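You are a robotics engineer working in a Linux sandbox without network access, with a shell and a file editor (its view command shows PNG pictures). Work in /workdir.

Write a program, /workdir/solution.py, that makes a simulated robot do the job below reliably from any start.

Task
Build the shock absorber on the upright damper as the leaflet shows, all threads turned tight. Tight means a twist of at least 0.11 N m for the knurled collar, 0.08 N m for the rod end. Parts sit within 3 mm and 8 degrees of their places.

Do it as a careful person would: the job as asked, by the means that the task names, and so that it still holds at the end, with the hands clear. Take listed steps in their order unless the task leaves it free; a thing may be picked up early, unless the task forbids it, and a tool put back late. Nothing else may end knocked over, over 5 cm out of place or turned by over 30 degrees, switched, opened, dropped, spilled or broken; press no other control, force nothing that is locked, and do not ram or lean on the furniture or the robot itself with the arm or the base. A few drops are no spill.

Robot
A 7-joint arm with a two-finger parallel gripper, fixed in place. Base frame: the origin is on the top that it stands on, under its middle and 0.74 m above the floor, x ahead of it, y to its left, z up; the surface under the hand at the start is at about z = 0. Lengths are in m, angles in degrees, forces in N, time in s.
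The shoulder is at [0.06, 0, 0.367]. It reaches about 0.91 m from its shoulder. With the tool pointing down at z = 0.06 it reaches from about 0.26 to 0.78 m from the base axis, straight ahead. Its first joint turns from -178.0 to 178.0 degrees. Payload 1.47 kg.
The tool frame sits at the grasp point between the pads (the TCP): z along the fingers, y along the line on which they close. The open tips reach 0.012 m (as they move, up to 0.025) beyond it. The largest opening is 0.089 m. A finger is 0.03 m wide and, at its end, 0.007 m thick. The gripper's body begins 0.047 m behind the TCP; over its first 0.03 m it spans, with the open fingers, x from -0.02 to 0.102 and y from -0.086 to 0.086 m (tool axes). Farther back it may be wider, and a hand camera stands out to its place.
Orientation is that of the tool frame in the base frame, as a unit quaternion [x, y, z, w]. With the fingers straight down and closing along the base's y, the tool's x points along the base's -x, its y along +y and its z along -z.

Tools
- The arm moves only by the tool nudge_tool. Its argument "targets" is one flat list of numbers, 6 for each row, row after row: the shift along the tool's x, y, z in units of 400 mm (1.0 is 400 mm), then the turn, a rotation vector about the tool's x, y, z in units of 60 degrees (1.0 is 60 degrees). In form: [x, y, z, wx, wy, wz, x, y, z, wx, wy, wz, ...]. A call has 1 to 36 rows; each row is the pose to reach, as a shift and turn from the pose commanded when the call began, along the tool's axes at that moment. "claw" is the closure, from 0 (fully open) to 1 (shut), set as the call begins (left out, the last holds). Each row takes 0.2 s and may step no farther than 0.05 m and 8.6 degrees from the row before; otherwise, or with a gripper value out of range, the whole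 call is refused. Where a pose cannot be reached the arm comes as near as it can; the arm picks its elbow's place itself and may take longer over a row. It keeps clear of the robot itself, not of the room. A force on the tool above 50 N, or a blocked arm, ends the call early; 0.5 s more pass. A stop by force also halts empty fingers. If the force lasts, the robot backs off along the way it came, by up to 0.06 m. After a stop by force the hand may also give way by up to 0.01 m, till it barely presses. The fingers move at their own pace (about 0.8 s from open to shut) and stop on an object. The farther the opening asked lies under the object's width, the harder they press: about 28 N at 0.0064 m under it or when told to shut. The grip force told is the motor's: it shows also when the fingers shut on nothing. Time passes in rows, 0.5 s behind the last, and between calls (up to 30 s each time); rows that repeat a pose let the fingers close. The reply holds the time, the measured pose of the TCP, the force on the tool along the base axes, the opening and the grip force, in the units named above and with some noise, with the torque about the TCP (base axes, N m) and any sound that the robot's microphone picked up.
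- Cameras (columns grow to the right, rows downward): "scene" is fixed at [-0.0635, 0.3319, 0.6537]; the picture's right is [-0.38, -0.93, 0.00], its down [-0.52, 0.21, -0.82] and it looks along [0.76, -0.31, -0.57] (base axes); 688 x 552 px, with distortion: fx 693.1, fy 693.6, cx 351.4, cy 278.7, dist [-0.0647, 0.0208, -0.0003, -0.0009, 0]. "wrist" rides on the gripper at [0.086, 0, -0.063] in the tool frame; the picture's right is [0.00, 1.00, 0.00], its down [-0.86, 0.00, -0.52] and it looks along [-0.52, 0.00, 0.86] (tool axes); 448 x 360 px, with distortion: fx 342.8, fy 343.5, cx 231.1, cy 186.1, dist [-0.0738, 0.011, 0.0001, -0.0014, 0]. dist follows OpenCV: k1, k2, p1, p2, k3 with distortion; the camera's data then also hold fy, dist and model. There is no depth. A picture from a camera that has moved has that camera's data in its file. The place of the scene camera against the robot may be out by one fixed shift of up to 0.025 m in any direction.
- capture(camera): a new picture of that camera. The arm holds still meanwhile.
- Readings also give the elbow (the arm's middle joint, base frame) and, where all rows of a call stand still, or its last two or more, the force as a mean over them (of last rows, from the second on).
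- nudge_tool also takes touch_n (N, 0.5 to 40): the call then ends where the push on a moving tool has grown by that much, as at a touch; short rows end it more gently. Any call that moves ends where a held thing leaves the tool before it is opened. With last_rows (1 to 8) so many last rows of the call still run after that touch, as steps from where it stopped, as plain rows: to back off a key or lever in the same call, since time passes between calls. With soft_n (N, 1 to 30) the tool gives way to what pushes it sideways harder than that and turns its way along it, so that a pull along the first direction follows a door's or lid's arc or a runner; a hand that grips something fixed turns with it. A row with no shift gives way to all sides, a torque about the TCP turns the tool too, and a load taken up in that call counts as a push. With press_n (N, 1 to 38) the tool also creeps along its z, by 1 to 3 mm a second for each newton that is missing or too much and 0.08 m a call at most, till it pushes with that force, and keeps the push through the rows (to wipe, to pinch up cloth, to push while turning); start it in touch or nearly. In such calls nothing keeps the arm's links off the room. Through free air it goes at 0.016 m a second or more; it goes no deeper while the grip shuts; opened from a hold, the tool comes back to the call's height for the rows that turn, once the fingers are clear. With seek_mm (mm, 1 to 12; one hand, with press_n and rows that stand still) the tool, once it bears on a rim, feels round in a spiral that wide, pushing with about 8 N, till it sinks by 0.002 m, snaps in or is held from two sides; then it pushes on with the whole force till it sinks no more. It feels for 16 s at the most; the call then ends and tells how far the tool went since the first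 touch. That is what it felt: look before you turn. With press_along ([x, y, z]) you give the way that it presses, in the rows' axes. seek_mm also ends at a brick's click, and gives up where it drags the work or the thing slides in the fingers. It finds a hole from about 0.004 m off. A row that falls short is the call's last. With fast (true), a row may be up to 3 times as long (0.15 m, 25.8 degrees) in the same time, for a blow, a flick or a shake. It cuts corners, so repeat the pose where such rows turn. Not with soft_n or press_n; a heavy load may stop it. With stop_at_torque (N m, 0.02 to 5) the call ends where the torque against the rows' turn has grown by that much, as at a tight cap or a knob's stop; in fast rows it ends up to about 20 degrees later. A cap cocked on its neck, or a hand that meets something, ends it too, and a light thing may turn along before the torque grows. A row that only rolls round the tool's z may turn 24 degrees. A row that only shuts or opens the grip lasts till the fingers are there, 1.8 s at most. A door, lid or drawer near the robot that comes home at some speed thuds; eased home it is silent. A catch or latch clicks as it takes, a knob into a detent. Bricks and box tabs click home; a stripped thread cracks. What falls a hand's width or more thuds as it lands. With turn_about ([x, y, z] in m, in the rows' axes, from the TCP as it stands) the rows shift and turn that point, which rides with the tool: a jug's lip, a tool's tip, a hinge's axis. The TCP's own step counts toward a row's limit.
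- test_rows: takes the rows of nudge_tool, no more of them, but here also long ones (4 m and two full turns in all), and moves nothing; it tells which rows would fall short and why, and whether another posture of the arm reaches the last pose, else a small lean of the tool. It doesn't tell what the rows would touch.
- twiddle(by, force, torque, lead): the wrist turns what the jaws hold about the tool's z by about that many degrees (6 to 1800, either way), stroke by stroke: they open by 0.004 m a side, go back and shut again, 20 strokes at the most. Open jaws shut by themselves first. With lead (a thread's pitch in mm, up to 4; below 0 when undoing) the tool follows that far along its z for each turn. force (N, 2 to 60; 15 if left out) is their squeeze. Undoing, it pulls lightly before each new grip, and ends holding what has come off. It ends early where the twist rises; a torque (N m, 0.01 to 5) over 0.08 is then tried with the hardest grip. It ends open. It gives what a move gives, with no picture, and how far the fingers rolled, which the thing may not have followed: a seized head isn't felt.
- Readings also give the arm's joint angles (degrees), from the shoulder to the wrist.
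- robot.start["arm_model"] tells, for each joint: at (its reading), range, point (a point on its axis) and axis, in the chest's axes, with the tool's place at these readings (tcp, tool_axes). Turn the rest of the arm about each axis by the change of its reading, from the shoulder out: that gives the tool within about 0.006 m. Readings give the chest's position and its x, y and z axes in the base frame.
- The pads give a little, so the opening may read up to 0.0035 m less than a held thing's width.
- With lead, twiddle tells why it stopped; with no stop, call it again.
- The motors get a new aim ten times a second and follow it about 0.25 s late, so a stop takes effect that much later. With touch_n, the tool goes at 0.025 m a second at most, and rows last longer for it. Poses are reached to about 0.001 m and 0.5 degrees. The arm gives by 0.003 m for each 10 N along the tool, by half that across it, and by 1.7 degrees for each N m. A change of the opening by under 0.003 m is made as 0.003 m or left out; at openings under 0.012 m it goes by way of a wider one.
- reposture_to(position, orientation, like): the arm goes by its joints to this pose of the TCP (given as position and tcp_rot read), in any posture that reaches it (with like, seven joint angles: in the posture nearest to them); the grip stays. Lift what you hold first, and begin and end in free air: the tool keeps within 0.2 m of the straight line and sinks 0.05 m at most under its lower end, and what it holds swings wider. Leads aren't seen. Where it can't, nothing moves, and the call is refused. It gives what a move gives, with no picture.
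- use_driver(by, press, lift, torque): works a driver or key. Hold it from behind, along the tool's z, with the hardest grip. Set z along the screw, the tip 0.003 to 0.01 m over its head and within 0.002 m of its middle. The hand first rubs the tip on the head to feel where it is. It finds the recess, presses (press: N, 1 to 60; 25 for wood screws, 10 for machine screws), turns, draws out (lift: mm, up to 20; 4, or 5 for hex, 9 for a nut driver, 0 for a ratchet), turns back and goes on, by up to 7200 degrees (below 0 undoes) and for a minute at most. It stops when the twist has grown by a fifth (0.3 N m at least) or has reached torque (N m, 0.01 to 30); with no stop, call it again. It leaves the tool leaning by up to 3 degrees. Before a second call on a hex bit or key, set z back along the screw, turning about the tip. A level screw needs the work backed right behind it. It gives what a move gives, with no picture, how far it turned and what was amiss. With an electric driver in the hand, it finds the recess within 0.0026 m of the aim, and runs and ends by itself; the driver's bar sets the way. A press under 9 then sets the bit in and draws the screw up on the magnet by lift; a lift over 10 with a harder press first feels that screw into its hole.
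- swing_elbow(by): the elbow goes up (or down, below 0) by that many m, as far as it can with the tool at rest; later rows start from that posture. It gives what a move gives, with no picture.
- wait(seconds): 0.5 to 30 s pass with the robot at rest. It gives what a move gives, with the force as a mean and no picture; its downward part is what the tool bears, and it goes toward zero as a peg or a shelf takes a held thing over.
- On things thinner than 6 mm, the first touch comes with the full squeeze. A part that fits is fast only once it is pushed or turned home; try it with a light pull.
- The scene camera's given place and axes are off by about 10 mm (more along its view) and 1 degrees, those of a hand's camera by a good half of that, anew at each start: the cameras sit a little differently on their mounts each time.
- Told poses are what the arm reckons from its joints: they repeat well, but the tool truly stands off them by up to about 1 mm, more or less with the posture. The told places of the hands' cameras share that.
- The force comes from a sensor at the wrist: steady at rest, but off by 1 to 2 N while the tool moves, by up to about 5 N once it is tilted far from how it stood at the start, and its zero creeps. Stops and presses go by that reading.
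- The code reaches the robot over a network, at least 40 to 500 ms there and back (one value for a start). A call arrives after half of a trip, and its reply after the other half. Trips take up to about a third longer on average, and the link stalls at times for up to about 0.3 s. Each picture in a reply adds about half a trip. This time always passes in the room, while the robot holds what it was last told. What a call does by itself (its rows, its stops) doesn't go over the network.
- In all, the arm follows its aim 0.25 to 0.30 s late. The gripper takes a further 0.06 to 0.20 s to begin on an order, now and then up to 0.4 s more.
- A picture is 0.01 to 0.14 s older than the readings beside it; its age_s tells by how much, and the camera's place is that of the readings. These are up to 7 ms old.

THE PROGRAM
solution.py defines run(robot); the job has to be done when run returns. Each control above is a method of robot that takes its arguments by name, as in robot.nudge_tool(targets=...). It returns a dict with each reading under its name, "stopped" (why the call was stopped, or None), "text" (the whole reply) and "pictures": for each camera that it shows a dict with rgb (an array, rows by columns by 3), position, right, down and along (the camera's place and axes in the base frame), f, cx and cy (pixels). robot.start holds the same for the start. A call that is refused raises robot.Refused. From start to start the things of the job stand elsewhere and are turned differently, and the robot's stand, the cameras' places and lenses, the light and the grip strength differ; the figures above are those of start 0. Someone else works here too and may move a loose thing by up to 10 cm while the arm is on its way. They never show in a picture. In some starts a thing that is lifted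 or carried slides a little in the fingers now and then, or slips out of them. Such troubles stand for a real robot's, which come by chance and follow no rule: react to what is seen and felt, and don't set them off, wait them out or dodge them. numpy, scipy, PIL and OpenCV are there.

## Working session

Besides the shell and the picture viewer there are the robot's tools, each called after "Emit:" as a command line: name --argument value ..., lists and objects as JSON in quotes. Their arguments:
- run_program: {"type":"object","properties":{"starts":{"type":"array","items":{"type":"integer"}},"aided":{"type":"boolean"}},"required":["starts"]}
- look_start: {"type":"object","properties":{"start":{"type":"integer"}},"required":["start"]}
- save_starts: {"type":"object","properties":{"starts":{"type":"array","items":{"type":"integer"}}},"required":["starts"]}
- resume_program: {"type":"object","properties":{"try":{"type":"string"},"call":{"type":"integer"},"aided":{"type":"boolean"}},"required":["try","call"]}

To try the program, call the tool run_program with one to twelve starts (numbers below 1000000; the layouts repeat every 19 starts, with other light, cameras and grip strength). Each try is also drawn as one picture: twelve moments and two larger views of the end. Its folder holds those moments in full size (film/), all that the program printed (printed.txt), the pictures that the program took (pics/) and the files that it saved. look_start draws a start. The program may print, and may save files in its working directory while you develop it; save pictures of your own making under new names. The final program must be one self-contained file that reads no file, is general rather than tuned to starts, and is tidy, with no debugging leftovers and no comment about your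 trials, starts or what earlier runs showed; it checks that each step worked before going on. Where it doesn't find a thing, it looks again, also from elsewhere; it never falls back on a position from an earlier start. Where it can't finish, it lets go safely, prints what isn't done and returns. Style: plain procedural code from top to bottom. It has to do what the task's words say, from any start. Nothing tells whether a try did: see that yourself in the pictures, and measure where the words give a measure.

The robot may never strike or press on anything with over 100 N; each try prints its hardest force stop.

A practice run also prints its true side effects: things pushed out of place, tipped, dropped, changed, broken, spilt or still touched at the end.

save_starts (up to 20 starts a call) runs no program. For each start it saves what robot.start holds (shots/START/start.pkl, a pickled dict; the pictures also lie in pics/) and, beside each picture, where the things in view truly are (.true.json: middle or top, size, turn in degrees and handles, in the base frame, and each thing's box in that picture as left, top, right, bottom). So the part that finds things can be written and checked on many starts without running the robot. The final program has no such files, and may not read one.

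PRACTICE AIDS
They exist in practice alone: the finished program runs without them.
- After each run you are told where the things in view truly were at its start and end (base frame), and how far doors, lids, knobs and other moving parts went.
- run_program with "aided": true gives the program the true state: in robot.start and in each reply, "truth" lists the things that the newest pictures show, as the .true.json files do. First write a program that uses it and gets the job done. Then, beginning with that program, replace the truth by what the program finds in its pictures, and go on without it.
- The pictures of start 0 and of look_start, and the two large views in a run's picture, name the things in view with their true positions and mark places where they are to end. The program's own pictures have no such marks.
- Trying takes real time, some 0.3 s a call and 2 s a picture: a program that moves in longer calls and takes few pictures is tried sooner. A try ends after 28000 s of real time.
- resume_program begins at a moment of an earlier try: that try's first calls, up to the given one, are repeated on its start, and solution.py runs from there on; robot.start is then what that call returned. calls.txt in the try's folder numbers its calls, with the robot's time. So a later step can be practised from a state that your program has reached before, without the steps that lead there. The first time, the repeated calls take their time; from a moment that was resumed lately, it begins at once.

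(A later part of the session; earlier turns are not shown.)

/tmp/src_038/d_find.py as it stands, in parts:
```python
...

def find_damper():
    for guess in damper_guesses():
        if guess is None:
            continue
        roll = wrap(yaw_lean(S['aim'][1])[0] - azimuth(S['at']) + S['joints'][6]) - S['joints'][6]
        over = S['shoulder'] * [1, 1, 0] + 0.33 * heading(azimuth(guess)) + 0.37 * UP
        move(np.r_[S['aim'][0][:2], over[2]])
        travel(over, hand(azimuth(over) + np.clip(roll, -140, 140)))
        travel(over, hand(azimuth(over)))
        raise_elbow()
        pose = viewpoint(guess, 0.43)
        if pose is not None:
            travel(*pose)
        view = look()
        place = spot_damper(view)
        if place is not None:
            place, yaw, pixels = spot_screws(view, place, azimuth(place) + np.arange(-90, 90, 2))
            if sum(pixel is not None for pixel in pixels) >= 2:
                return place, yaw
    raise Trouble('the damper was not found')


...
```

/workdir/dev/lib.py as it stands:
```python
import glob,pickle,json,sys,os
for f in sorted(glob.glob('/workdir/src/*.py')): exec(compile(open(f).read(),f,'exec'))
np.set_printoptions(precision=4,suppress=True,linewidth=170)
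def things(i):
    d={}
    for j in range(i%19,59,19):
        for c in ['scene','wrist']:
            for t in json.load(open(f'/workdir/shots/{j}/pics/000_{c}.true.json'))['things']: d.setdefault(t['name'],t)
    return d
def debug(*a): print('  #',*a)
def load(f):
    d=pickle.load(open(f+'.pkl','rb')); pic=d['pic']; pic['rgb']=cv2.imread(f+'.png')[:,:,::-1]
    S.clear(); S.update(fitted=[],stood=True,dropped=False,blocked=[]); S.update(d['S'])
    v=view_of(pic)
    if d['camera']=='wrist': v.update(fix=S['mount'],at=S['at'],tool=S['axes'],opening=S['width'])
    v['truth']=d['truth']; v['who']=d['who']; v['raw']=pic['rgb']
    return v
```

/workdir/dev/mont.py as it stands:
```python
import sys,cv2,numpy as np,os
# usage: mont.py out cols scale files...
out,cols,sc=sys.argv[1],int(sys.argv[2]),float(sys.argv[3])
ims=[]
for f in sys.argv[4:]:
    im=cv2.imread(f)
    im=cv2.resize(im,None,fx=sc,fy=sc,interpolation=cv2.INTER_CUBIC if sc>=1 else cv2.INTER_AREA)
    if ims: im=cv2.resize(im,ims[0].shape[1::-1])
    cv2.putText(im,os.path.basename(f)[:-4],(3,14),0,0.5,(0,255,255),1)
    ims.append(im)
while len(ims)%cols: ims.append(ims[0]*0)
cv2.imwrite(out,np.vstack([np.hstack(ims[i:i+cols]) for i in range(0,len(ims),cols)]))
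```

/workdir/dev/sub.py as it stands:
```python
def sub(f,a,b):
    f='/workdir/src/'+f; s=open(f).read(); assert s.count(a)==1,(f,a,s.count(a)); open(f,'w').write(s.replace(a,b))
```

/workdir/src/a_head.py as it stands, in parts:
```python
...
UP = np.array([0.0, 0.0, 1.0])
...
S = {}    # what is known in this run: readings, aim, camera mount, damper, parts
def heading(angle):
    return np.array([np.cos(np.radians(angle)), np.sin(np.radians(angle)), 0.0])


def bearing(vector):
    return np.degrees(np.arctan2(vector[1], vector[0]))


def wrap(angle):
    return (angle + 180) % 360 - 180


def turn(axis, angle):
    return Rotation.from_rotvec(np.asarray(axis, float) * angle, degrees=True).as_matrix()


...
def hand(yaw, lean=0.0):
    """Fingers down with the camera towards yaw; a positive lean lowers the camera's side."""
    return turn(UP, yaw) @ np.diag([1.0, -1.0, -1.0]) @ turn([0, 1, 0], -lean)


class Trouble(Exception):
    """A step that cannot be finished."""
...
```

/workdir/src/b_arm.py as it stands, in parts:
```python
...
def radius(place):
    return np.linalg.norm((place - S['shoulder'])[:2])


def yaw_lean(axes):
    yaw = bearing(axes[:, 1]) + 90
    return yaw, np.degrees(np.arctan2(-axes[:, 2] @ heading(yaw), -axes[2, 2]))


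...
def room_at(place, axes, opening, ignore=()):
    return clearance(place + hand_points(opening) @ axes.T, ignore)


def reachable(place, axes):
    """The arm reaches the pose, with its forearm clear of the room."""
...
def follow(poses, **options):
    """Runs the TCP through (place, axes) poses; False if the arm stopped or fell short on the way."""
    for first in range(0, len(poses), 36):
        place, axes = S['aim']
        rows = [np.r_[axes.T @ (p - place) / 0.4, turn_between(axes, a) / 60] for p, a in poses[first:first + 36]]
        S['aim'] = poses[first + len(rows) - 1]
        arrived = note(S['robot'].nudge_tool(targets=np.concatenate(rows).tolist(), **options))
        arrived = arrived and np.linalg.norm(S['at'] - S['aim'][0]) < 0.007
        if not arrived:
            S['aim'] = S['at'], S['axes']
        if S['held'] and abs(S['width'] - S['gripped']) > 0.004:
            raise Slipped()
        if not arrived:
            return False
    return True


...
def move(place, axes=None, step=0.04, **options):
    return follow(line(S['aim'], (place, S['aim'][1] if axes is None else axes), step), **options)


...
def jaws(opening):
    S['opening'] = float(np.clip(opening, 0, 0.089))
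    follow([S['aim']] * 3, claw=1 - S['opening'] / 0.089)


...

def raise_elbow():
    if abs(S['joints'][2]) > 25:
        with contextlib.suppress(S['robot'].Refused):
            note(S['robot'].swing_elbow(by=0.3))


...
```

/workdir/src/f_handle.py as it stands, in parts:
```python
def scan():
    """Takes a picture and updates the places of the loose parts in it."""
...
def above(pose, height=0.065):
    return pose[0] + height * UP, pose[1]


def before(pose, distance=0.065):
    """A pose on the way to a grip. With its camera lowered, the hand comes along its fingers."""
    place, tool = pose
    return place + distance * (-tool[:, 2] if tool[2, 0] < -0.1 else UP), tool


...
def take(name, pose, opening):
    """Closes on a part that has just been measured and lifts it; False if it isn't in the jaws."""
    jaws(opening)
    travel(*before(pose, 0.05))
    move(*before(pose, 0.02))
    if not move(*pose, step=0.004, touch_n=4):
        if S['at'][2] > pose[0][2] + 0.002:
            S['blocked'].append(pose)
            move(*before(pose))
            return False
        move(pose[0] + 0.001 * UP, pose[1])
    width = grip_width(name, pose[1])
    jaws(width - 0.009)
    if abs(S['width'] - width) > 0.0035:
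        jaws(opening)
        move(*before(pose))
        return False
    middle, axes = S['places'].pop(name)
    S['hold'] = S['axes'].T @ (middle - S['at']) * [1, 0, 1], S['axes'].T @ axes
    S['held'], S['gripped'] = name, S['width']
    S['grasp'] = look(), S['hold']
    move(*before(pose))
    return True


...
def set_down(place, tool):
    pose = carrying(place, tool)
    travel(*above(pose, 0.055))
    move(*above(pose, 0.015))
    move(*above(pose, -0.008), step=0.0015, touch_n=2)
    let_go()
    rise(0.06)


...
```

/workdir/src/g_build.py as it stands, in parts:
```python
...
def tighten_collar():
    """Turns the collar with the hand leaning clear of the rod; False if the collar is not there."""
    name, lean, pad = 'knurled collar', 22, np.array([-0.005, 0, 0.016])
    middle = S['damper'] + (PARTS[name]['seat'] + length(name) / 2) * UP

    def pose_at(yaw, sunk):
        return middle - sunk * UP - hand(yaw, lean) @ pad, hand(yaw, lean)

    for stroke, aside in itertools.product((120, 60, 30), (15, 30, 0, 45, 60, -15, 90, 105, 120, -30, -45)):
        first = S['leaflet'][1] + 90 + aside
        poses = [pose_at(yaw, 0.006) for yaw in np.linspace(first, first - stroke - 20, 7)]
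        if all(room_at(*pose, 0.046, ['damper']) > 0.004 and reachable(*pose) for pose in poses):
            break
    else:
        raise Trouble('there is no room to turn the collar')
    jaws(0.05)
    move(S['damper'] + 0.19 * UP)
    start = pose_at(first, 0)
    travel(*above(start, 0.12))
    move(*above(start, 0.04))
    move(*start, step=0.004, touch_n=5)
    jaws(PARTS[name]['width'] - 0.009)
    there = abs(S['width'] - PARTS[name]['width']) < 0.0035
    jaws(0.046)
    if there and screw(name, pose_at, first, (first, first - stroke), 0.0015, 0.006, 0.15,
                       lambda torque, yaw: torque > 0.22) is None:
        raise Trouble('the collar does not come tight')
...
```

```bash
cd /workdir && python - <<'E'
exec(open('dev/lib.py').read())
o=[]
LF={}
for f in glob.glob('runs/03[578]_*/016.pkl')+glob.glob('runs/046_*/016.pkl')+glob.glob('runs/027_*/016.pkl'):
    s=pickle.load(open(f,'rb'))['S']
    if 'leaflet' in s: LF[int(f.split('start')[1].split('/')[0])%19]=s['leaflet']
for i in range(59):
    s=pickle.load(open(f'shots/{i}/start.pkl','rb')); j=np.array(s['joint angles']); p=np.array(s['position'])
    R=Rotation.from_quat(s['tcp_rot']).as_matrix(); az=bearing(p-[.06,0,0]); el=np.array(s['elbow'])
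    foot,y=LF[i%19]; f=heading(y+90)
    if abs(j[2])>25: o.append('%d: j%s r%.2f z%.2f free-j7 %d | hand %.2f elbow %.2f base %.2f'%(i,np.round(j).astype(int).tolist(),np.hypot(p[0]-.06,p[1]),p[2],wrap(az-yaw_lean(R)[0]),(p-foot)@f,(el-foot)@f,(np.array([.06,0,0])-foot)@f))
    else: LF.setdefault('h',[]).append(round((p-foot)@f,2))
print('\n'.join(o)); print(sorted(float(x) for x in LF['h']))
E
```

```text
7: j[69, -45, -46, 133, -31, 83, -144] r0.34 z0.38 free-j7 -173 | hand -0.19 elbow -0.13 base -0.01
10: j[-94, -51, 66, 125, 45, 84, 135] r0.40 z0.34 free-j7 173 | hand 0.08 elbow 0.33 base 0.12
11: j[-100, -51, 66, 124, 45, 84, 129] r0.40 z0.34 free-j7 166 | hand -0.06 elbow 0.23 base 0.03
13: j[75, -42, -55, 118, -33, 89, -151] r0.38 z0.42 free-j7 178 | hand -0.14 elbow 0.01 base 0.14
15: j[84, -42, -58, 120, -35, 86, -143] r0.39 z0.40 free-j7 -174 | hand 0.48 elbow 0.06 base 0.17
16: j[-104, -54, 67, 126, 48, 85, 125] r0.40 z0.33 free-j7 164 | hand -0.02 elbow 0.29 base 0.08
17: j[101, -27, -68, 120, -26, 73, -136] r0.43 z0.36 free-j7 -157 | hand -0.08 elbow 0.00 base 0.12
19: j[90, -40, -66, 128, -38, 74, -139] r0.40 z0.33 free-j7 -169 | hand 0.20 elbow -0.04 base 0.13
22: j[90, -42, -66, 126, -39, 78, -139] r0.40 z0.34 free-j7 -171 | hand -0.05 elbow 0.04 base 0.20
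23: j[-96, -50, 64, 122, 44, 86, 133] r0.40 z0.36 free-j7 170 | hand 0.39 elbow 0.37 base 0.17
24: j[90, -45, -63, 122, -40, 84, -140] r0.40 z0.37 free-j7 -173 | hand 0.39 elbow -0.03 base 0.07
25: j[99, -30, -65, 122, -28, 74, -134] r0.42 z0.35 free-j7 -156 | hand -0.09 elbow -0.08 base 0.05
28: j[72, -34, -42, 133, -23, 75, -138] r0.35 z0.37 free-j7 -159 | hand -0.06 elbow -0.00 base 0.09
29: j[83, -45, -62, 132, -40, 78, -140] r0.38 z0.33 free-j7 -173 | hand 0.17 elbow -0.07 base 0.12
30: j[68, -28, -47, 127, -21, 74, -149] r0.39 z0.37 free-j7 -167 | hand 0.11 elbow -0.08 base 0.03
34: j[-94, 48, 110, 126, -46, 79, -144] r0.41 z0.32 free-j7 178 | hand 0.46 elbow 0.05 base 0.17
35: j[77, -53, -55, 130, -41, 88, -142] r0.35 z0.37 free-j7 -179 | hand 0.09 elbow -0.14 base 0.08
38: j[71, -38, -46, 134, -27, 76, -141] r0.35 z0.36 free-j7 -165 | hand 0.21 elbow -0.02 base 0.13
40: j[69, -33, -36, 134, -20, 75, -137] r0.35 z0.37 free-j7 -155 | hand 0.27 elbow 0.01 base 0.14
43: j[83, -48, -60, 131, -41, 81, -139] r0.38 z0.34 free-j7 -174 | hand 0.36 elbow -0.06 base 0.07
48: j[64, -24, -30, 130, -12, 72, -140] r0.37 z0.37 free-j7 -150 | hand 0.31 elbow 0.04 base 0.12
53: j[80, -46, -59, 119, -38, 89, -149] r0.40 z0.40 free-j7 176 | hand 0.43 elbow 0.04 base 0.17
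54: j[-56, -15, 27, 125, 7, 68, 148] r0.41 z0.36 free-j7 154 | hand -0.09 elbow 0.12 base 0.08
57: j[-87, -50, 47, 129, 34, 90, 128] r0.33 z0.40 free-j7 162 | hand 0.03 elbow 0.33 base 0.13
[-0.15, -0.14, -0.11, -0.11, -0.08, -0.08, -0.08, -0.06, -0.04, -0.01, -0.0, 0.01, 0.02, 0.06, 0.08, 0.13, 0.17, 0.18, 0.2, 0.21, 0.24, 0.24, 0.24, 0.26, 0.27, 0.28, 0.29, 0.33, 0.34, 0.36, 0.36, 0.4, 0.42, 0.47, 0.51]
```

```bash
cd /workdir && python - <<'E'
exec(open('dev/sub.py').read())
sub('b_arm.py','''        S['aim'] = S['at'], S['axes']
    raise Trouble('the arm does''','''        S['aim'] = S['at'], S['axes']
        raise_elbow()
    raise Trouble('the arm does''')
sub('b_arm.py','''def raise_elbow():
''','''def raise_elbow():
    """Keeps the elbow over the arm, where it cannot meet a wall."""
''')
sub('d_find.py','''def find_damper():
''','''def find_damper():
    raise_elbow()
''')
sub('f_handle.py','''    move(*before(pose, 0.02))
    if not move(*pose''','''    if not move(*pose''')
sub('f_handle.py','''    move(*above(pose, 0.015))
''','''    move(*above(pose, 0.015), step=0.005, touch_n=4)
''')
sub('g_build.py','''    for stroke, aside in itertools''','''    jaws(0.05)
    move(S['damper'] + 0.19 * UP)
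    scan()
    for stroke, aside in itertools''')
sub('g_build.py','''    jaws(0.05)
    move(S['damper'] + 0.19 * UP)
    start =''','''    start =''')
E
sh dev/build.sh
python - <<'E'
exec(open('/workdir/dev/lib.py').read())
v=load('/workdir/runs/046_start42/017'); print(v['who']); print({n:np.round((p[0]-S['damper'])@turn(UP,S['leaflet'][1])*1000) for n,p in S['places'].items()}, radius(S['damper']))
middle=S['damper']+.0425*UP; pad=np.array([-0.005, 0, 0.016])
for a in range(-180,180,15):
    y=S['leaflet'][1]+90+a; p=(middle-.006*UP-hand(y,22)@pad,hand(y,22)); print((a,round(room_at(*p,.046,['damper'])*1000),int(reachable(*p))),end=' ')
E
```

```text
look<take<fetch<fit
{'short spring': array([ 82., -24.,  11.]), 'bump stop': array([ 2., 76.,  6.]), 'long spring': array([ 24., 128.,  24.]), 'spring cup': array([-111.,   52.,    6.]), 'spring divider': array([-134.,  -15.,    4.]), 'rod end': array([ 86., 175.,  15.])} 0.32866593158797164
(-180, -2, 1) (-165, -3, 1) (-150, 3, 1) (-135, 16, 1) (-120, 36, 1) (-105, 41, 1) (-90, 39, 1) (-75, 34, 1) (-60, 32, 1) (-45, 31, 1) (-30, 20, 1) (-15, 18, 1) (0, 18, 1) (15, 29, 1) (30, 41, 1) (45, 34, 0) (60, 32, 0) (75, 20, 0) (90, 18, 0) (105, 41, 0) (120, 36, 1) (135, 16, 1) (150, 3, 1) (165, -3, 1) 
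```

```bash
cd /workdir && for s in 42 44; do grep "^c" runs/046_start$s/log.txt | grep -o "tighten_collar\|tighten_rod_end\|sweep<screw<tighten_[a-z]*" | sort | uniq -c; done; grep -A40 "tighten_collar" runs/046_start42/log.txt | grep -v "^--" | sed -n 8,26p | cut -c1-215 | sed 's/ e \[.*\] F/ F/; s/<tighten_collar<fit//'
```

```text
    117 sweep<screw<tighten_collar
     46 sweep<screw<tighten_rod
     32 tighten_collar
     27 tighten_rod_end
     34 sweep<screw<tighten_collar
     45 sweep<screw<tighten_rod
     32 tighten_collar
     27 tighten_rod_end
c92 t142 nud 3 jaws<screw {'claw': 0.719} p [ 248.5 -263.4   55.5] yl 62.7 22.1 F [-1.2, -2.1, -0.1] T [0.06, 0.39, -0.12] w 0.0331 j [  8  29 -54 158 -47  -2 -58]  
c93 t147 nud 27 sweep<screw {'stop_at_torque': 0.098} p [ 253.  -276.7   55. ] yl -25.0 22.2 F [-1.2, 0.4, -1.1] T [-0.05, 0.23, 0.07] w 0.0331 j [-20  28 -28 137   8  39 -30] STOP
  # twist 0.196 turned 88 yaw 19
c94 t148 nud 1 sweep<screw  p [ 252.8 -276.9   55.1] yl -27.0 21.9 F [-0.4, 0.2, -0.7] T [0.06, 0.18, 0.08] w 0.0331 j [-20  28 -28 137   9  39 -29]  
  # twist 0.207 turned 90 yaw 17
c95 t149 nud 1 sweep<screw  p [ 252.7 -277.3   54.9] yl -28.9 22.1 F [-0.8, 2.2, -0.3] T [0.07, 0.0, 0.07] w 0.0331 j [-20  28 -28 137  10  40 -28]  
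  # twist 0.213 turned 92 yaw 15
c96 t150 nud 1 sweep<screw  p [ 252.5 -277.5   54.9] yl -31.0 21.9 F [-0.8, 2.6, 0.0] T [0.12, 0.1, 0.06] w 0.0331 j [-20  28 -28 137  10  40 -27]  
  # twist 0.206 turned 94 yaw 13
c97 t150 nud 1 sweep<screw  p [ 252.1 -277.7   55. ] yl -33.1 22.1 F [-0.9, 2.6, 0.3] T [0.04, 0.09, 0.05] w 0.0331 j [-21  28 -28 136  12  40 -26]  
  # twist 0.194 turned 96 yaw 11
c98 t151 nud 1 sweep<screw  p [ 251.9 -278.    55. ] yl -35.0 22.2 F [-1.3, 3.4, 0.6] T [0.0, 0.15, 0.08] w 0.0331 j [-21  29 -28 136  12  41 -25]  
  # twist 0.227 turned 98 yaw 9
c99 t153 nud 3 jaws<screw {'claw': 0.483} p [ 252.2 -278.6   54.9] yl -34.9 21.8 F [0.6, 0.5, -0.9] T [-0.04, 0.14, 0.06] w 0.046 j [-21  29 -29 136  12  41 -25]  
c100 t155 nud 3 jaws<screw {'claw': 0.719} p [ 252.4 -278.4   55. ] yl -35.0 21.8 F [0.8, 0.5, -0.7] T [-0.02, 0.15, 0.08] w 0.0331 j [-21  28 -28 136  12  41 -25]  
c101 t156 nud 5 sweep<screw {'stop_at_torque': 0.098} p [ 249.6 -281.3   55. ] yl -56.9 21.8 F [-0.3, 0.1, -0.3] T [-0.06, -0.02, 0.02] w 0.0331 j [-25  29 -29 134  22  44 -16] 
  # twist -0.05 turned 127 yaw -14
c102 t158 nud 3 jaws<screw {'claw': 0.483} p [ 249.6 -281.3   54.9] yl -56.9 21.8 F [-0.3, 0.6, -0.5] T [-0.03, -0.01, 0.02] w 0.046 j [-25  29 -29 134  22  44 -16]  
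c103 t162 nud 16 sweep<screw  p [ 248.2 -262.6   55.1] yl 63.0 22.0 F [1.7, -0.8, -1.0] T [0.04, 0.24, -0.13] w 0.046 j [  6  28 -54 157 -53  -2 -53]  
```

Emit:
run_program --starts '[43,48,49,50,51,52,53,54,55,56,57,58]' --aided true

```text
start 43: the program ran to its end; ended at 842 s after 389 calls; force stops 0; side effects: none; picture: runs/047_start43/film.png
truly, at the start (base frame, m): short spring middle [0.514, -0.245, 0.011], turned 143.0 degrees; spring divider middle [0.279, -0.193, 0.005], turned -124.0 degrees; bump stop middle [0.458, -0.415, 0.007], turned -55.0 degrees; long spring middle [0.451, -0.347, 0.024], turned -39.0 degrees; spring cup middle [0.497, -0.522, 0.006], turned 110.0 degrees; knurled collar middle [0.589, -0.356, 0.005], turned -142.0 degrees; rod end middle [0.464, -0.09, 0.006], turned 122.0 degrees
truly, at the end (base frame, m): short spring middle [0.385, -0.272, 0.052], turned 122.0 degrees; spring divider middle [0.385, -0.272, 0.065], turned -107.0 degrees; bump stop middle [0.385, -0.272, 0.088], turned -54.0 degrees; long spring middle [0.385, -0.272, 0.09], turned -42.0 degrees; spring cup middle [0.385, -0.272, 0.116], turned 116.0 degrees; knurled collar middle [0.385, -0.272, 0.037], turned -147.0 degrees; rod end middle [0.385, -0.272, 0.138], turned -45.0 degrees; leaflet middle [0.227, -0.402, 0.133], turned 135.0 degrees
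The shock absorber is built.

start 48: the program ran to its end; ended at 864 s after 392 calls; force stops 0; side effects: none; picture: runs/047_start48/film.png
truly, at the start (base frame, m): short spring middle [0.791, -0.078, 0.011], turned 163.0 degrees; spring divider middle [0.419, 0.042, 0.005], turned -120.0 degrees; bump stop middle [0.402, -0.027, 0.007], turned 149.0 degrees; long spring middle [0.614, 0.03, 0.024], turned -128.0 degrees; spring cup middle [0.693, -0.041, 0.006], turned 44.0 degrees; knurled collar middle [0.483, 0.058, 0.005], turned -22.0 degrees; rod end middle [0.728, 0.081, 0.006], turned 12.0 degrees
truly, at the end (base frame, m): short spring middle [0.515, -0.02, 0.052], turned 145.0 degrees; spring divider middle [0.515, -0.02, 0.065], turned -130.0 degrees; bump stop middle [0.515, -0.02, 0.088], turned 172.0 degrees; long spring middle [0.515, -0.021, 0.09], turned -132.0 degrees; spring cup middle [0.515, -0.02, 0.116], turned 47.0 degrees; knurled collar middle [0.515, -0.02, 0.037], turned -72.0 degrees; rod end middle [0.515, -0.02, 0.138], turned 179.0 degrees; leaflet middle [0.51, -0.22, 0.133], turned 180.0 degrees
The shock absorber is built.

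start 49: the program ran to its end; ended at 795 s after 340 calls; force stops 0; side effects: none; picture: runs/047_start49/film.png
truly, at the start (base frame, m): short spring middle [0.602, 0.241, 0.011], turned 72.0 degrees; spring divider middle [0.275, 0.173, 0.005], turned 122.0 degrees; bump stop middle [0.548, 0.157, 0.007], turned 111.0 degrees; long spring middle [0.599, 0.164, 0.024], turned -169.0 degrees; spring cup middle [0.703, 0.194, 0.006], turned 130.0 degrees; knurled collar middle [0.468, 0.21, 0.005], turned -72.0 degrees; rod end middle [0.681, 0.07, 0.006], turned -109.0 degrees
truly, at the end (base frame, m): short spring middle [0.465, 0.081, 0.052], turned 44.0 degrees; spring divider middle [0.465, 0.081, 0.065], turned 81.0 degrees; bump stop middle [0.465, 0.081, 0.088], turned 93.0 degrees; long spring middle [0.465, 0.08, 0.09], turned 164.0 degrees; spring cup middle [0.465, 0.08, 0.116], turned 110.0 degrees; knurled collar middle [0.465, 0.08, 0.037], turned -105.0 degrees; rod end middle [0.465, 0.08, 0.138], turned 179.0 degrees; leaflet middle [0.4, -0.121, 0.133], turned -180.0 degrees
The shock absorber is built.

start 50: the program ran to its end; ended at 830 s after 405 calls; force stops 0; side effects: none; picture: runs/047_start50/film.png
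truly, at the start (base frame, m): short spring middle [-0.004, -0.36, 0.011], turned -154.0 degrees; spring divider middle [0.128, -0.369, 0.005], turned -87.0 degrees; bump stop middle [0.101, -0.473, 0.007], turned 108.0 degrees; long spring middle [0.168, -0.449, 0.024], turned -106.0 degrees; spring cup middle [0.023, -0.659, 0.006], turned -130.0 degrees; knurled collar middle [0.036, -0.56, 0.005], turned -129.0 degrees; rod end middle [-0.005, -0.212, 0.006], turned -82.0 degrees; leaflet middle [-0.174, -0.445, 0.133], turned 90.0 degrees
truly, at the end (base frame, m): short spring middle [0.029, -0.465, 0.052], turned 179.0 degrees; spring divider middle [0.03, -0.465, 0.065], turned -95.0 degrees; bump stop middle [0.03, -0.465, 0.088], turned 54.0 degrees; long spring middle [0.03, -0.465, 0.09], turned -119.0 degrees; spring cup middle [0.03, -0.465, 0.116], turned -126.0 degrees; knurled collar middle [0.03, -0.465, 0.037], turned -119.0 degrees; rod end middle [0.03, -0.465, 0.138], turned -90.0 degrees; leaflet middle [-0.174, -0.445, 0.133], turned 90.0 degrees
The shock absorber is built.

start 51: the program ran to its end; ended at 709 s after 346 calls; force stops 0; side effects: none; picture: runs/047_start51/film.png
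truly, at the start (base frame, m): short spring middle [0.509, 0.407, 0.011], turned 145.0 degrees; spring divider middle [0.316, 0.334, 0.005], turned 127.0 degrees; bump stop middle [0.418, 0.385, 0.007], turned -103.0 degrees; long spring middle [0.224, 0.336, 0.024], turned 6.0 degrees; spring cup middle [0.481, 0.455, 0.006], turned -133.0 degrees; knurled collar middle [0.277, 0.261, 0.005], turned -116.0 degrees; rod end middle [0.345, 0.421, 0.006], turned -107.0 degrees; leaflet middle [0.508, 0.121, 0.133], turned -135.0 degrees
truly, at the end (base frame, m): short spring middle [0.379, 0.279, 0.052], turned 153.0 degrees; spring divider middle [0.379, 0.279, 0.065], turned 168.0 degrees; bump stop middle [0.378, 0.28, 0.088], turned -110.0 degrees; long spring middle [0.378, 0.28, 0.09], turned -13.0 degrees; spring cup middle [0.378, 0.279, 0.116], turned -136.0 degrees; knurled collar middle [0.378, 0.279, 0.037], turned -128.0 degrees; rod end middle [0.378, 0.279, 0.138], turned 45.0 degrees; leaflet middle [0.508, 0.121, 0.133], turned -135.0 degrees
The shock absorber is built.

start 52: the program ran to its end; ended at 803 s after 409 calls; force stops 0; side effects: none; picture: runs/047_start52/film.png
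truly, at the start (base frame, m): short spring middle [0.364, -0.353, 0.011], turned 107.0 degrees; spring divider middle [0.214, -0.226, 0.005], turned -49.0 degrees; bump stop middle [0.294, -0.168, 0.007], turned -19.0 degrees; long spring middle [0.376, -0.241, 0.024], turned 147.0 degrees; spring cup middle [0.298, -0.329, 0.006], turned 96.0 degrees; knurled collar middle [0.337, -0.117, 0.005], turned 22.0 degrees; rod end middle [0.479, -0.254, 0.006], turned -147.0 degrees; leaflet middle [0.176, -0.41, 0.133], turned 134.0 degrees
truly, at the end (base frame, m): short spring middle [0.314, -0.272, 0.052], turned 114.0 degrees; spring divider middle [0.314, -0.272, 0.065], turned -38.0 degrees; bump stop middle [0.315, -0.272, 0.088], turned -34.0 degrees; long spring middle [0.314, -0.272, 0.09], turned 111.0 degrees; spring cup middle [0.315, -0.272, 0.116], turned 87.0 degrees; knurled collar middle [0.315, -0.272, 0.037], turned 3.0 degrees; rod end middle [0.315, -0.272, 0.138], turned 135.0 degrees; leaflet middle [0.176, -0.41, 0.133], turned 134.0 degrees
The shock absorber is built.

start 53: the program ran to its end; ended at 908 s after 419 calls; force stops 0; side effects: none; picture: runs/047_start53/film.png
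truly, at the start (base frame, m): short spring middle [0.611, -0.468, 0.011], turned 16.0 degrees; spring divider middle [0.356, -0.254, 0.005], turned 118.0 degrees; bump stop middle [0.391, -0.181, 0.007], turned -51.0 degrees; long spring middle [0.382, -0.445, 0.024], turned -30.0 degrees; spring cup middle [0.467, -0.256, 0.006], turned -143.0 degrees; knurled collar middle [0.239, -0.247, 0.005], turned 54.0 degrees; rod end middle [0.163, -0.196, 0.006], turned -58.0 degrees
truly, at the end (base frame, m): short spring middle [0.314, -0.343, 0.052], turned 9.0 degrees; spring divider middle [0.314, -0.343, 0.065], turned 123.0 degrees; bump stop middle [0.314, -0.343, 0.088], turned -67.0 degrees; long spring middle [0.314, -0.343, 0.09], turned -26.0 degrees; spring cup middle [0.315, -0.343, 0.116], turned -154.0 degrees; knurled collar middle [0.315, -0.343, 0.037], turned 85.0 degrees; rod end middle [0.315, -0.343, 0.138], turned -45.0 degrees; leaflet middle [0.156, -0.473, 0.133], turned 135.0 degrees
The shock absorber is built.

start 54: the program ran to its end; ended at 737 s after 361 calls; force stops 0; side effects: none; picture: runs/047_start54/film.png
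truly, at the start (base frame, m): short spring middle [0.549, 0.007, 0.011], turned 93.0 degrees; spring divider middle [0.44, 0.07, 0.005], turned 37.0 degrees; bump stop middle [0.608, 0.016, 0.007], turned 126.0 degrees; long spring middle [0.392, 0.016, 0.024], turned -169.0 degrees; spring cup middle [0.616, 0.067, 0.006], turned 57.0 degrees; knurled collar middle [0.31, 0.067, 0.005], turned 4.0 degrees; rod end middle [0.429, 0.161, 0.006], turned 176.0 degrees; leaflet middle [0.366, -0.179, 0.133], turned 180.0 degrees
truly, at the end (base frame, m): short spring middle [0.465, -0.02, 0.052], turned 94.0 degrees; spring divider middle [0.465, -0.02, 0.065], turned -15.0 degrees; bump stop middle [0.465, -0.02, 0.088], turned 58.0 degrees; long spring middle [0.465, -0.02, 0.09], turned 179.0 degrees; spring cup middle [0.465, -0.02, 0.116], turned 47.0 degrees; knurled collar middle [0.465, -0.02, 0.037], turned -20.0 degrees; rod end middle [0.465, -0.02, 0.138], turned 0.0 degrees; leaflet middle [0.366, -0.179, 0.133], turned 180.0 degrees
The shock absorber is built.

start 55: the program ran to its end; ended at 825 s after 417 calls; force stops 0; side effects: none; picture: runs/047_start55/film.png
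truly, at the start (base frame, m): short spring middle [0.431, 0.414, 0.011], turned 75.0 degrees; spring divider middle [0.356, 0.241, 0.005], turned -135.0 degrees; bump stop middle [0.599, 0.316, 0.007], turned -125.0 degrees; long spring middle [0.349, 0.415, 0.024], turned -153.0 degrees; spring cup middle [0.503, 0.487, 0.006], turned 42.0 degrees; knurled collar middle [0.272, 0.226, 0.005], turned -53.0 degrees; rod end middle [0.563, 0.423, 0.006], turned 130.0 degrees
truly, at the end (base frame, m): short spring middle [0.414, 0.315, 0.052], turned 59.0 degrees; spring divider middle [0.414, 0.315, 0.065], turned 173.0 degrees; bump stop middle [0.414, 0.314, 0.088], turned -129.0 degrees; long spring middle [0.414, 0.315, 0.09], turned -163.0 degrees; spring cup middle [0.413, 0.315, 0.116], turned 39.0 degrees; knurled collar middle [0.414, 0.315, 0.037], turned -180.0 degrees; rod end middle [0.414, 0.315, 0.138], turned 45.0 degrees; leaflet middle [0.429, 0.107, 0.133], turned -130.0 degrees
The shock absorber is built.

start 56: the program ran to its end; ended at 825 s after 367 calls; force stops 0; side effects: none; picture: runs/047_start56/film.png
truly, at the start (base frame, m): short spring middle [0.189, -0.268, 0.011], turned -166.0 degrees; spring divider middle [0.245, -0.434, 0.005], turned 100.0 degrees; bump stop middle [0.422, -0.276, 0.007], turned -30.0 degrees; long spring middle [0.24, -0.234, 0.024], turned 94.0 degrees; spring cup middle [0.311, -0.25, 0.006], turned -28.0 degrees; knurled collar middle [0.33, -0.43, 0.005], turned -72.0 degrees; rod end middle [0.33, -0.195, 0.006], turned -50.0 degrees
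truly, at the end (base frame, m): short spring middle [0.244, -0.343, 0.052], turned -109.0 degrees; spring divider middle [0.244, -0.343, 0.065], turned 11.0 degrees; bump stop middle [0.244, -0.343, 0.088], turned -38.0 degrees; long spring middle [0.244, -0.343, 0.09], turned 100.0 degrees; spring cup middle [0.244, -0.343, 0.116], turned 1.0 degrees; knurled collar middle [0.244, -0.343, 0.037], turned -63.0 degrees; rod end middle [0.244, -0.343, 0.138], turned 134.0 degrees; leaflet middle [0.086, -0.473, 0.133], turned 135.0 degrees
The shock absorber is built.

start 57: the program ran to its end; ended at 761 s after 377 calls; force stops 0; side effects: none; picture: runs/047_start57/film.png
truly, at the start (base frame, m): short spring middle [0.599, -0.086, 0.011], turned 87.0 degrees; spring divider middle [0.511, 0.08, 0.005], turned -142.0 degrees; bump stop middle [0.387, 0.057, 0.007], turned 68.0 degrees; long spring middle [0.672, 0.147, 0.024], turned 160.0 degrees; spring cup middle [0.676, 0.072, 0.006], turned 105.0 degrees; knurled collar middle [0.582, 0.12, 0.005], turned -11.0 degrees; rod end middle [0.456, 0.036, 0.006], turned -103.0 degrees; leaflet middle [0.531, -0.219, 0.133], turned -180.0 degrees
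truly, at the end (base frame, m): short spring middle [0.566, -0.02, 0.052], turned 9.0 degrees; spring divider middle [0.565, -0.02, 0.065], turned -153.0 degrees; bump stop middle [0.565, -0.02, 0.088], turned 64.0 degrees; long spring middle [0.565, -0.02, 0.09], turned 147.0 degrees; spring cup middle [0.565, -0.02, 0.116], turned 98.0 degrees; knurled collar middle [0.565, -0.02, 0.037], turned -23.0 degrees; rod end middle [0.565, -0.02, 0.138], turned -1.0 degrees; leaflet middle [0.531, -0.219, 0.133], turned -180.0 degrees
The shock absorber is built.

start 58: the program ran to its end; ended at 796 s after 426 calls; force stops 0; side effects: none; picture: runs/047_start58/film.png
truly, at the start (base frame, m): short spring middle [0.351, 0.485, 0.011], turned 167.0 degrees; spring divider middle [0.335, 0.292, 0.005], turned -108.0 degrees; bump stop middle [0.418, 0.459, 0.007], turned -56.0 degrees; long spring middle [0.323, 0.416, 0.024], turned 158.0 degrees; spring cup middle [0.289, 0.508, 0.006], turned -48.0 degrees; knurled collar middle [0.528, 0.557, 0.005], turned -14.0 degrees; rod end middle [0.475, 0.483, 0.006], turned 24.0 degrees
truly, at the end (base frame, m): short spring middle [0.413, 0.385, 0.052], turned 149.0 degrees; spring divider middle [0.413, 0.385, 0.064], turned -90.0 degrees; bump stop middle [0.414, 0.385, 0.088], turned -104.0 degrees; long spring middle [0.413, 0.385, 0.09], turned 152.0 degrees; spring cup middle [0.413, 0.385, 0.116], turned -67.0 degrees; knurled collar middle [0.414, 0.385, 0.037], turned -16.0 degrees; rod end middle [0.414, 0.385, 0.138], turned 45.0 degrees; leaflet middle [0.542, 0.232, 0.133], turned -135.0 degrees
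The shock absorber is built.
```

```bash
cd /workdir && python dev/sum.py runs/047_* | grep -v "^    knr" | sed -E 's/ \| (shg|spr|bup|log|spp) -?0\.[0-9]//g' | cut -c1-420
```

```text
== 047_start43 c389 t842 The shock absorber is built.
    C 0.390 1453.645 -28.645 | ! across -1.1 | SLIDE@040 [-0.7 -1.7  0.8] tilt 0 | ! back -0.01 -0.8 | R 0.489 2163.160 -4.098
== 047_start48 c392 t864 The shock absorber is built.
    C 0.214 1461.840 -25.000 | ! across -0.6 | ! back -0.01 -1.1 | R 0.469 2162.568 -3.735
== 047_start49 c340 t794 The shock absorber is built.
    C 0.161 1427.205 -1.205 | ! across -0.2 | ! back -0.02 -1.2 | R 0.490 2163.021 -4.349
== 047_start50 c405 t830 The shock absorber is built.
    C 0.152 1444.458 8.041 | ! across 1.2 | ! back -0.02 -1.1 | R 0.230 2160.936 -2.063
== 047_start51 c346 t709 The shock absorber is built.
    C 0.279 1435.431 -9.931 | ! across 1.7 | ! back -0.02 -1.1 | R 0.289 2161.098 -2.014
== 047_start52 c409 t803 The shock absorber is built.
    SLIDE@016 [-0.3 -0.2 -2.8] tilt 0 | ! slide knurled collar -3.6 | C 0.219 1450.798 92.701 | ! across -0.7 | ! back -0.01 -1.5 | R 0.360 2161.483 -2.512
== 047_start53 c419 t908 The shock absorber is built.
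    C 0.281 1472.712 82.118 | ! across -0.5 | ! back -0.03 -1.1 | R 0.419 2162.355 -3.324
== 047_start54 c361 t737 The shock absorber is built.
    C 0.373 1434.996 -9.996 | ! across -0.7 | SLIDE@041 [-0.8 -1.4  0.1] tilt 1 | ! back -0.02 -1.3 | R 0.250 2161.371 -2.414
== 047_start55 c417 t825 The shock absorber is built.
    ! slipped knurled collar [334. 269. 179.] | C 0.219 1442.000 -12.0 | ! across -0.8 | SLIDE@049 [-0.1 -1.3  2.8] tilt 1 | ! slide rod end 2.4 | ! back -0.02 -1.5 | R 0.240 2160.434 -1.692
== 047_start56 c367 t825 The shock absorber is built.
    C 0.407 1433.214 -7.714 | ! across -0.4 | ! back -0.02 -0.9 | R 0.440 2162.317 -3.249
== 047_start57 c377 t761 The shock absorber is built.
    C 0.469 1436.888 -11.388 | SLIDE@020 [-1.6 -0.1 -0.1] tilt 0 | shg 1.4 | spr 1.2 | bup 1.3 | log 1.0 | spp 1.2 | ! across -0.1 | ! back 0.0 -10.4 | R 0.419 2152.993 -3.349
== 047_start58 c426 t796 The shock absorber is built.
    C 0.162 1445.181 -16.681 | c216 t380 nud 2 move<take<fetch<fit STOP stopped in row 2: the held thing left the tool; the commanded pos | ! slipped spring divider [335. 292.  92.] | ! across -0.9 | ! back -0.0 -1.6 | R 0.369 2162.427 -3.555
```

```bash
cd /workdir && for d in 047_start49 047_start50 047_start58 046_start42 046_start37 047_start57 047_start56; do echo -n "$d: "; awk '/tight knurled/{exit} /# twist/{print $3"@"$5}' runs/$d/log.txt | tail -n 16 | tr '\n' ' '; grep "tight knurled" runs/$d/log.txt | cut -c26-32; done
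```

```text
047_start49: 0.026@120 0.035@240 0.072@360 0.05@480 0.023@600 0.06@720 0.033@840 0.054@960 0.058@1080 0.058@1200 0.074@1320 -0.093@1423 0.208@1425 0.221@1427 0.16132
047_start50: 0.129@1338 0.12@1340 0.124@1342 0.137@1344 0.103@1346 0.095@1348 0.047@1426 0.117@1428 0.126@1430 0.132@1432 0.176@1434 0.187@1436 0.158@1438 0.184@1440 0.207@1442 0.235@1444 0.15259
047_start58: 0.11@1180 0.133@1182 0.133@1184 0.14@1186 0.165@1306 0.144@1308 0.114@1310 0.119@1312 0.126@1314 0.126@1316 0.132@1318 0.098@1320 0.101@1322 0.089@1324 0.129@1443 0.291@1445 0.16253
046_start42: 0.154@1241 0.131@1243 0.128@1245 0.198@1365 0.197@1367 0.171@1369 0.159@1371 0.163@1373 0.161@1375 0.16@1377 0.156@1379 0.132@1381 0.139@1383 0.12@1385 0.099@1437 0.328@1439 0.18213
046_start37: 0.038@240 0.016@360 0.049@480 0.033@600 0.016@720 0.028@840 0.052@960 0.025@1080 0.054@1200 0.027@1320 -0.103@1427 0.19@1429 0.154@1431 0.215@1433 0.202@1435 0.225@1437 0.20250
047_start57: -0.072@240 -0.025@360 -0.088@480 -0.025@600 -0.027@720 -0.066@840 -0.088@960 -0.056@1080 -0.082@1200 -0.122@1320 -0.207@1420 0.081@1422 0.079@1424 0.081@1426 -0.181@1435 0.39@1437 0.46933
047_start56: -0.039@120 -0.043@240 -0.038@360 -0.065@480 -0.012@600 -0.043@720 -0.031@840 -0.058@960 -0.043@1080 -0.02@1200 -0.053@1320 -0.109@1427 0.102@1429 0.185@1431 0.361@1433 0.40759
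```

```bash
cd /workdir && cat > dev/t19.py <<'E'
# where did the leaflet move?
import pickle,glob,sys,numpy as np
for d in sorted(x for g in sys.argv[1:] for x in glob.glob('runs/'+g)):
    last=None
    for f in sorted(glob.glob(d+'/[0-9]*.pkl')):
        p=pickle.load(open(f,'rb')); t=p['truth'].get('leaflet')
        if t:
            c=np.array(t['centre'])
            if last and (np.linalg.norm(c-last[0])>0.0015 or abs((t['yaw']-last[1]+180)%360-180)>1): print(d[5:],'c%d..c%d'%(last[2],p['call']),np.round((c-last[0])*1000),t['yaw']-last[1],p['who'][:50])
            last=c,t['yaw'],p['call']
E
python dev/t19.py '03[578]_*' '04[67]_*'
```

```text
035_start15 c168..c174 [ 785. -207.    0.] -90.0 look<take<fetch<fit
035_start15 c174..c184 [-785.  207.    0.] 90.0 look<scan<inspect<fetch<fit
038_start27 c183..c202 [ 805. -276.    0.] -92.0 look<scan<inspect<fetch<fit
038_start27 c202..c209 [-805.  276.    0.] 92.0 look<take<fetch<fit
038_start34 c62..c137 [ 785. -207.    0.] -90.0 look<scan<inspect<fetch<fit
038_start34 c143..c152 [-800.  204.    0.] 94.0 look<scan<inspect<fetch<fit
038_start36 c184..c191 [ 1. -2.  0.] 0.0 look<take<fetch<fit
047_start53 c68..c152 [ 785. -207.    0.] -90.0 look<scan<inspect<fetch<fit
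047_start53 c158..c169 [-785.  207.    0.] 90.0 look<scan<inspect<fetch<fit
```

```bash
cd /workdir && grep "# leaflet" runs/038_start34/log.txt runs/047_start53/log.txt runs/038_start36/log.txt runs/047_start55/log.txt | sed 's/np.float[0-9]*//g' | cut -c1-140; awk '$1~/^c[0-9]/{n=substr($1,2)+0; if(n>=60&&n<=84||n>=130&&n<=152) print}' runs/038_start34/log.txt | sed 's/ e \[[^]]*\]//; s/ T \[[^]]*\]//; s/<fit//; s/STOP.*/STOP/' | cut -c1-175 | grep -v "jaws" | head -40
```

```text
runs/038_start34/log.txt:  # leaflet ((1.4787081), array([ 0.2242, -0.4082,  0.    ]), (-45.071025376667066))
runs/047_start53/log.txt:  # leaflet ((1.4394336), array([ 0.2262, -0.4113,  0.    ]), (-45.30337155969144))
runs/038_start36/log.txt:  # leaflet ((1.1555543), array([0.359 , 0.1678, 0.    ]), (50.258065421202296))
runs/047_start55/log.txt:  # leaflet ((1.1149247), array([0.357 , 0.1669, 0.    ]), (50.2864250214474))
c60 t103 nud 8 travel<put_on  p [ 315.  -345.1  170.8] yl -45.3 0.2 F [-0.3, -0.1, 0.0] w 0.0332 j [-133   76   93  130  -77   84   41]  
c61 t104 nud 1 move<settle<travel<put_on  p [ 315.1 -343.5  170.7] yl -44.7 0.0 F [0.1, -0.1, 0.1] w 0.0332 j [-134   76   93  130  -78   84   41]  
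c62 PIC 016 wrist look<check_hold<put_on TRUE in hand [-0.4 -0.4 22.7] tilt 0 yaw 92.0
c63 t109 nud 21 move<touch_down<lower<put_on {'touch_n': 3} p [ 315.2 -343.7   89. ] yl -44.8 -0.0 F [-0.4, 0.3, 0.0] w 0.0332 j [-131   80   82  130  -88   78   43]  
c66 t114 nud 3 move<tighten_collar  p [ 314.9 -343.   190.6] yl -44.8 -0.1 F [0.0, 0.1, -0.5] w 0.05 j [-134   75   96  130  -75   85   41]  
c67 t118 nud 16 travel<tighten_collar  p [ 320.3 -333.6  175.6] yl 60.2 22.1 F [-0.1, 0.1, -0.1] w 0.05 j [-125   70   94  136  -90   92  -48]  
c68 t119 nud 3 move<tighten_collar  p [ 320.3 -333.8   95.9] yl 60.1 22.0 F [0.2, 0.2, -0.2] w 0.05 j [-121   74   81  136 -101   88  -44]  
c69 t122 nud 10 move<tighten_collar {'touch_n': 5} p [ 320.7 -334.1   55.4] yl 60.1 22.0 F [-0.1, 0.0, -0.1] w 0.05 j [-119   76   75  135 -106   85  -42]  
c73 t135 nud 27 sweep<screw<tighten_collar {'stop_at_torque': 0.098} p [ 320.1 -352.7   55.1] yl -59.6 22.0 F [-0.3, -0.7, 0.2] w 0.0336 j [-116   87   79  106  -74   93   48]
c75 t140 nud 16 sweep<screw<tighten_collar  p [ 319.9 -333.9   55.8] yl 60.0 22.0 F [-0.3, -0.3, 0.0] w 0.0456 j [-119   76   75  135 -106   86  -43]  
c77 t150 nud 27 sweep<screw<tighten_collar {'stop_at_torque': 0.098} p [ 320.1 -352.8   55.1] yl -59.9 21.9 F [-1.6, -0.8, 0.2] w 0.0336 j [-116   88   79  106  -74   93   49]
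c79 t156 nud 16 sweep<screw<tighten_collar  p [ 319.9 -333.8   54.6] yl 60.2 22.2 F [-0.1, 0.0, -0.2] w 0.0456 j [-119   77   75  135 -106   86  -43]  
c81 t166 nud 27 sweep<screw<tighten_collar {'stop_at_torque': 0.098} p [ 319.9 -352.5   54.1] yl -60.1 22.0 F [-1.2, -0.8, 0.4] w 0.0336 j [-116   88   79  106  -74   94   49]
c83 t172 nud 16 sweep<screw<tighten_collar  p [ 320.  -333.9   54.3] yl 59.9 21.9 F [0.0, 0.4, -0.2] w 0.0456 j [-119   77   75  135 -107   86  -43]  
c131 t318 nud 4 move<rise<tighten_collar  p [ 319.  -353.   190.1] yl -63.5 21.7 F [0.3, -0.4, -0.2] w 0.0456 j [-118   84   96  106  -65  107   55]  
c132 t320 swi 0 raise_elbow {'by': 0.3} p [ 319.4 -352.8  189.8] yl -63.0 21.9 F [-0.3, -0.2, -0.5] w 0.0456 j [-75  22  21 112  -4  69  12]  
c133 t327 nud 9 travel<inspect<fetch  p [ 614.9 -470.2  106.1] yl -40.2 -9.9 F [0.3, -0.2, 0.2] w 0.0456 j [-51  63  19  62 -22  48  10]  
c134 t329 nud 1 move<settle<travel<inspect  p [ 614.5 -467.9  102.8] yl -40.3 -10.2 F [-0.1, -0.6, 0.1] w 0.0456 j [-51  63  19  63 -22  47  10]  
c135 t330 nud 1 move<settle<travel<inspect  p [ 614.5 -468.8  103.7] yl -40.2 -9.8 F [0.0, -0.2, 0.1] w 0.0456 j [-51  63  19  62 -22  48  10]  
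c137 PIC 017 wrist look<scan<inspect<fetch 
c139 t335 nud 1 travel<take<fetch  p [ 614.3 -469.6   90.1] yl -40.2 -9.9 F [0.0, -0.4, -0.2] w 0.0416 j [-51  64  18  62 -22  47  10]  
c140 t337 nud 1 move<take<fetch  p [ 613.9 -470.4   59.9] yl -40.2 -9.9 F [0.1, -0.4, 0.2] w 0.0416 j [-50  68  17  60 -22  45  10]  
c141 t339 nud 6 move<take<fetch {'touch_n': 4} p [ 613.8 -470.3   40.1] yl -40.2 -9.9 F [-0.3, 0.0, 0.1] w 0.0416 j [-50  71  17  58 -22  44  10]  
c143 PIC 018 wrist look<take<fetch TRUE in hand [-7.9 -0.3 28.5] tilt 0 yaw 16.0
c144 t343 nud 2 move<take<fetch  p [ 613.4 -468.9  104.4] yl -40.3 -9.8 F [-0.1, -0.2, -0.3] w 0.026 j [-51  63  18  63 -21  48  10]  
c145 t345 nud 4 travel<set_down<fetch  p [ 486.2 -388.2   95.4] yl -42.1 -9.8 F [-0.1, -0.2, -0.1] w 0.026 j [-61  37  18 112 -25  24  17]  
c146 t346 nud 2 move<set_down<fetch  p [ 487.  -389.1   56.6] yl -42.1 -9.9 F [-0.2, -0.2, -0.4] w 0.026 j [-58  43  15 110 -27  20  18]  
c147 t350 nud 16 move<set_down<fetch {'touch_n': 2} p [ 486.8 -388.2   40.3] yl -42.1 -9.9 F [-0.2, -0.3, 0.5] w 0.026 j [-57  45  14 109 -27  19  19] STOP
c149 t352 nud 2 move<rise<set_down<fetch  p [ 486.9 -388.3  100.1] yl -42.1 -9.9 F [0.0, 0.0, 0.0] w 0.04 j [-60  37  18 112 -23  25  16]  
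c150 t354 nud 2 travel<inspect<fetch  p [ 484.1 -385.7  102.5] yl -42.5 0.0 F [0.1, -0.4, -0.2] w 0.04 j [-60  40  20 102 -19  41  13]  
c152 PIC 019 wrist look<scan<inspect<fetch 
```

```bash
cd /workdir && awk '$1~/^c[0-9]/{n=substr($1,2)+0; if(n>=184&&n<=191) print}' runs/038_start36/log.txt | sed 's/ e \[[^]]*\]//; s/ T \[[^]]*\]//; s/<fit//; s/STOP.*/STOP/' | cut -c1-175; ls runs/038_start34/film; python dev/mont.py w/m.png 3 0.7 runs/038_start34/film/0[0-5]*.png
```

```text
c184 PIC 023 wrist look<scan<inspect<fetch 
c185 t402 nud 3 jaws<take<fetch {'claw': 0.652} p [607.7 324.6  94.7] yl 50.8 9.8 F [0.4, -0.6, -0.3] w 0.0304 j [ 24  58  13  67 -16  66 -11]  
c186 t403 nud 1 travel<take<fetch  p [603.3 322.   80.7] yl 50.8 9.8 F [0.4, -0.3, -0.3] w 0.0304 j [ 24  58  13  69 -16  64 -11]  
c187 t404 nud 1 move<settle<travel<take  p [602.7 322.   78.4] yl 50.5 10.0 F [0.1, -0.5, -0.6] w 0.0304 j [ 24  59  13  69 -16  64 -11]  
c188 t406 nud 1 move<take<fetch  p [599.5 318.1  50. ] yl 50.5 10.0 F [0.0, -0.6, -0.3] w 0.0304 j [ 24  61  12  70 -16  61 -11]  
c189 t408 nud 6 move<take<fetch {'touch_n': 4} p [597.6 315.2  30.6] yl 50.5 10.0 F [0.2, -0.2, -0.4] w 0.0304 j [ 24  63  12  70 -16  58 -11]  
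c190 t410 nud 3 jaws<take<fetch {'claw': 0.933} p [597.3 315.   30.5] yl 50.4 9.9 F [0.8, -0.1, 1.2] w 0.0148 j [ 24  62  12  70 -16  58 -10]  
c191 PIC 024 wrist look<take<fetch TRUE in hand [ 5.9  0.7 22.8] tilt 0 yaw -125.0
00_0s.png
01_39s.png
02_62s.png
03_103s.png
04_150s.png
05_197s.png
06_289s.png
07_359s.png
08_494s.png
09_683s.png
10_759s.png
11_865s.png
```

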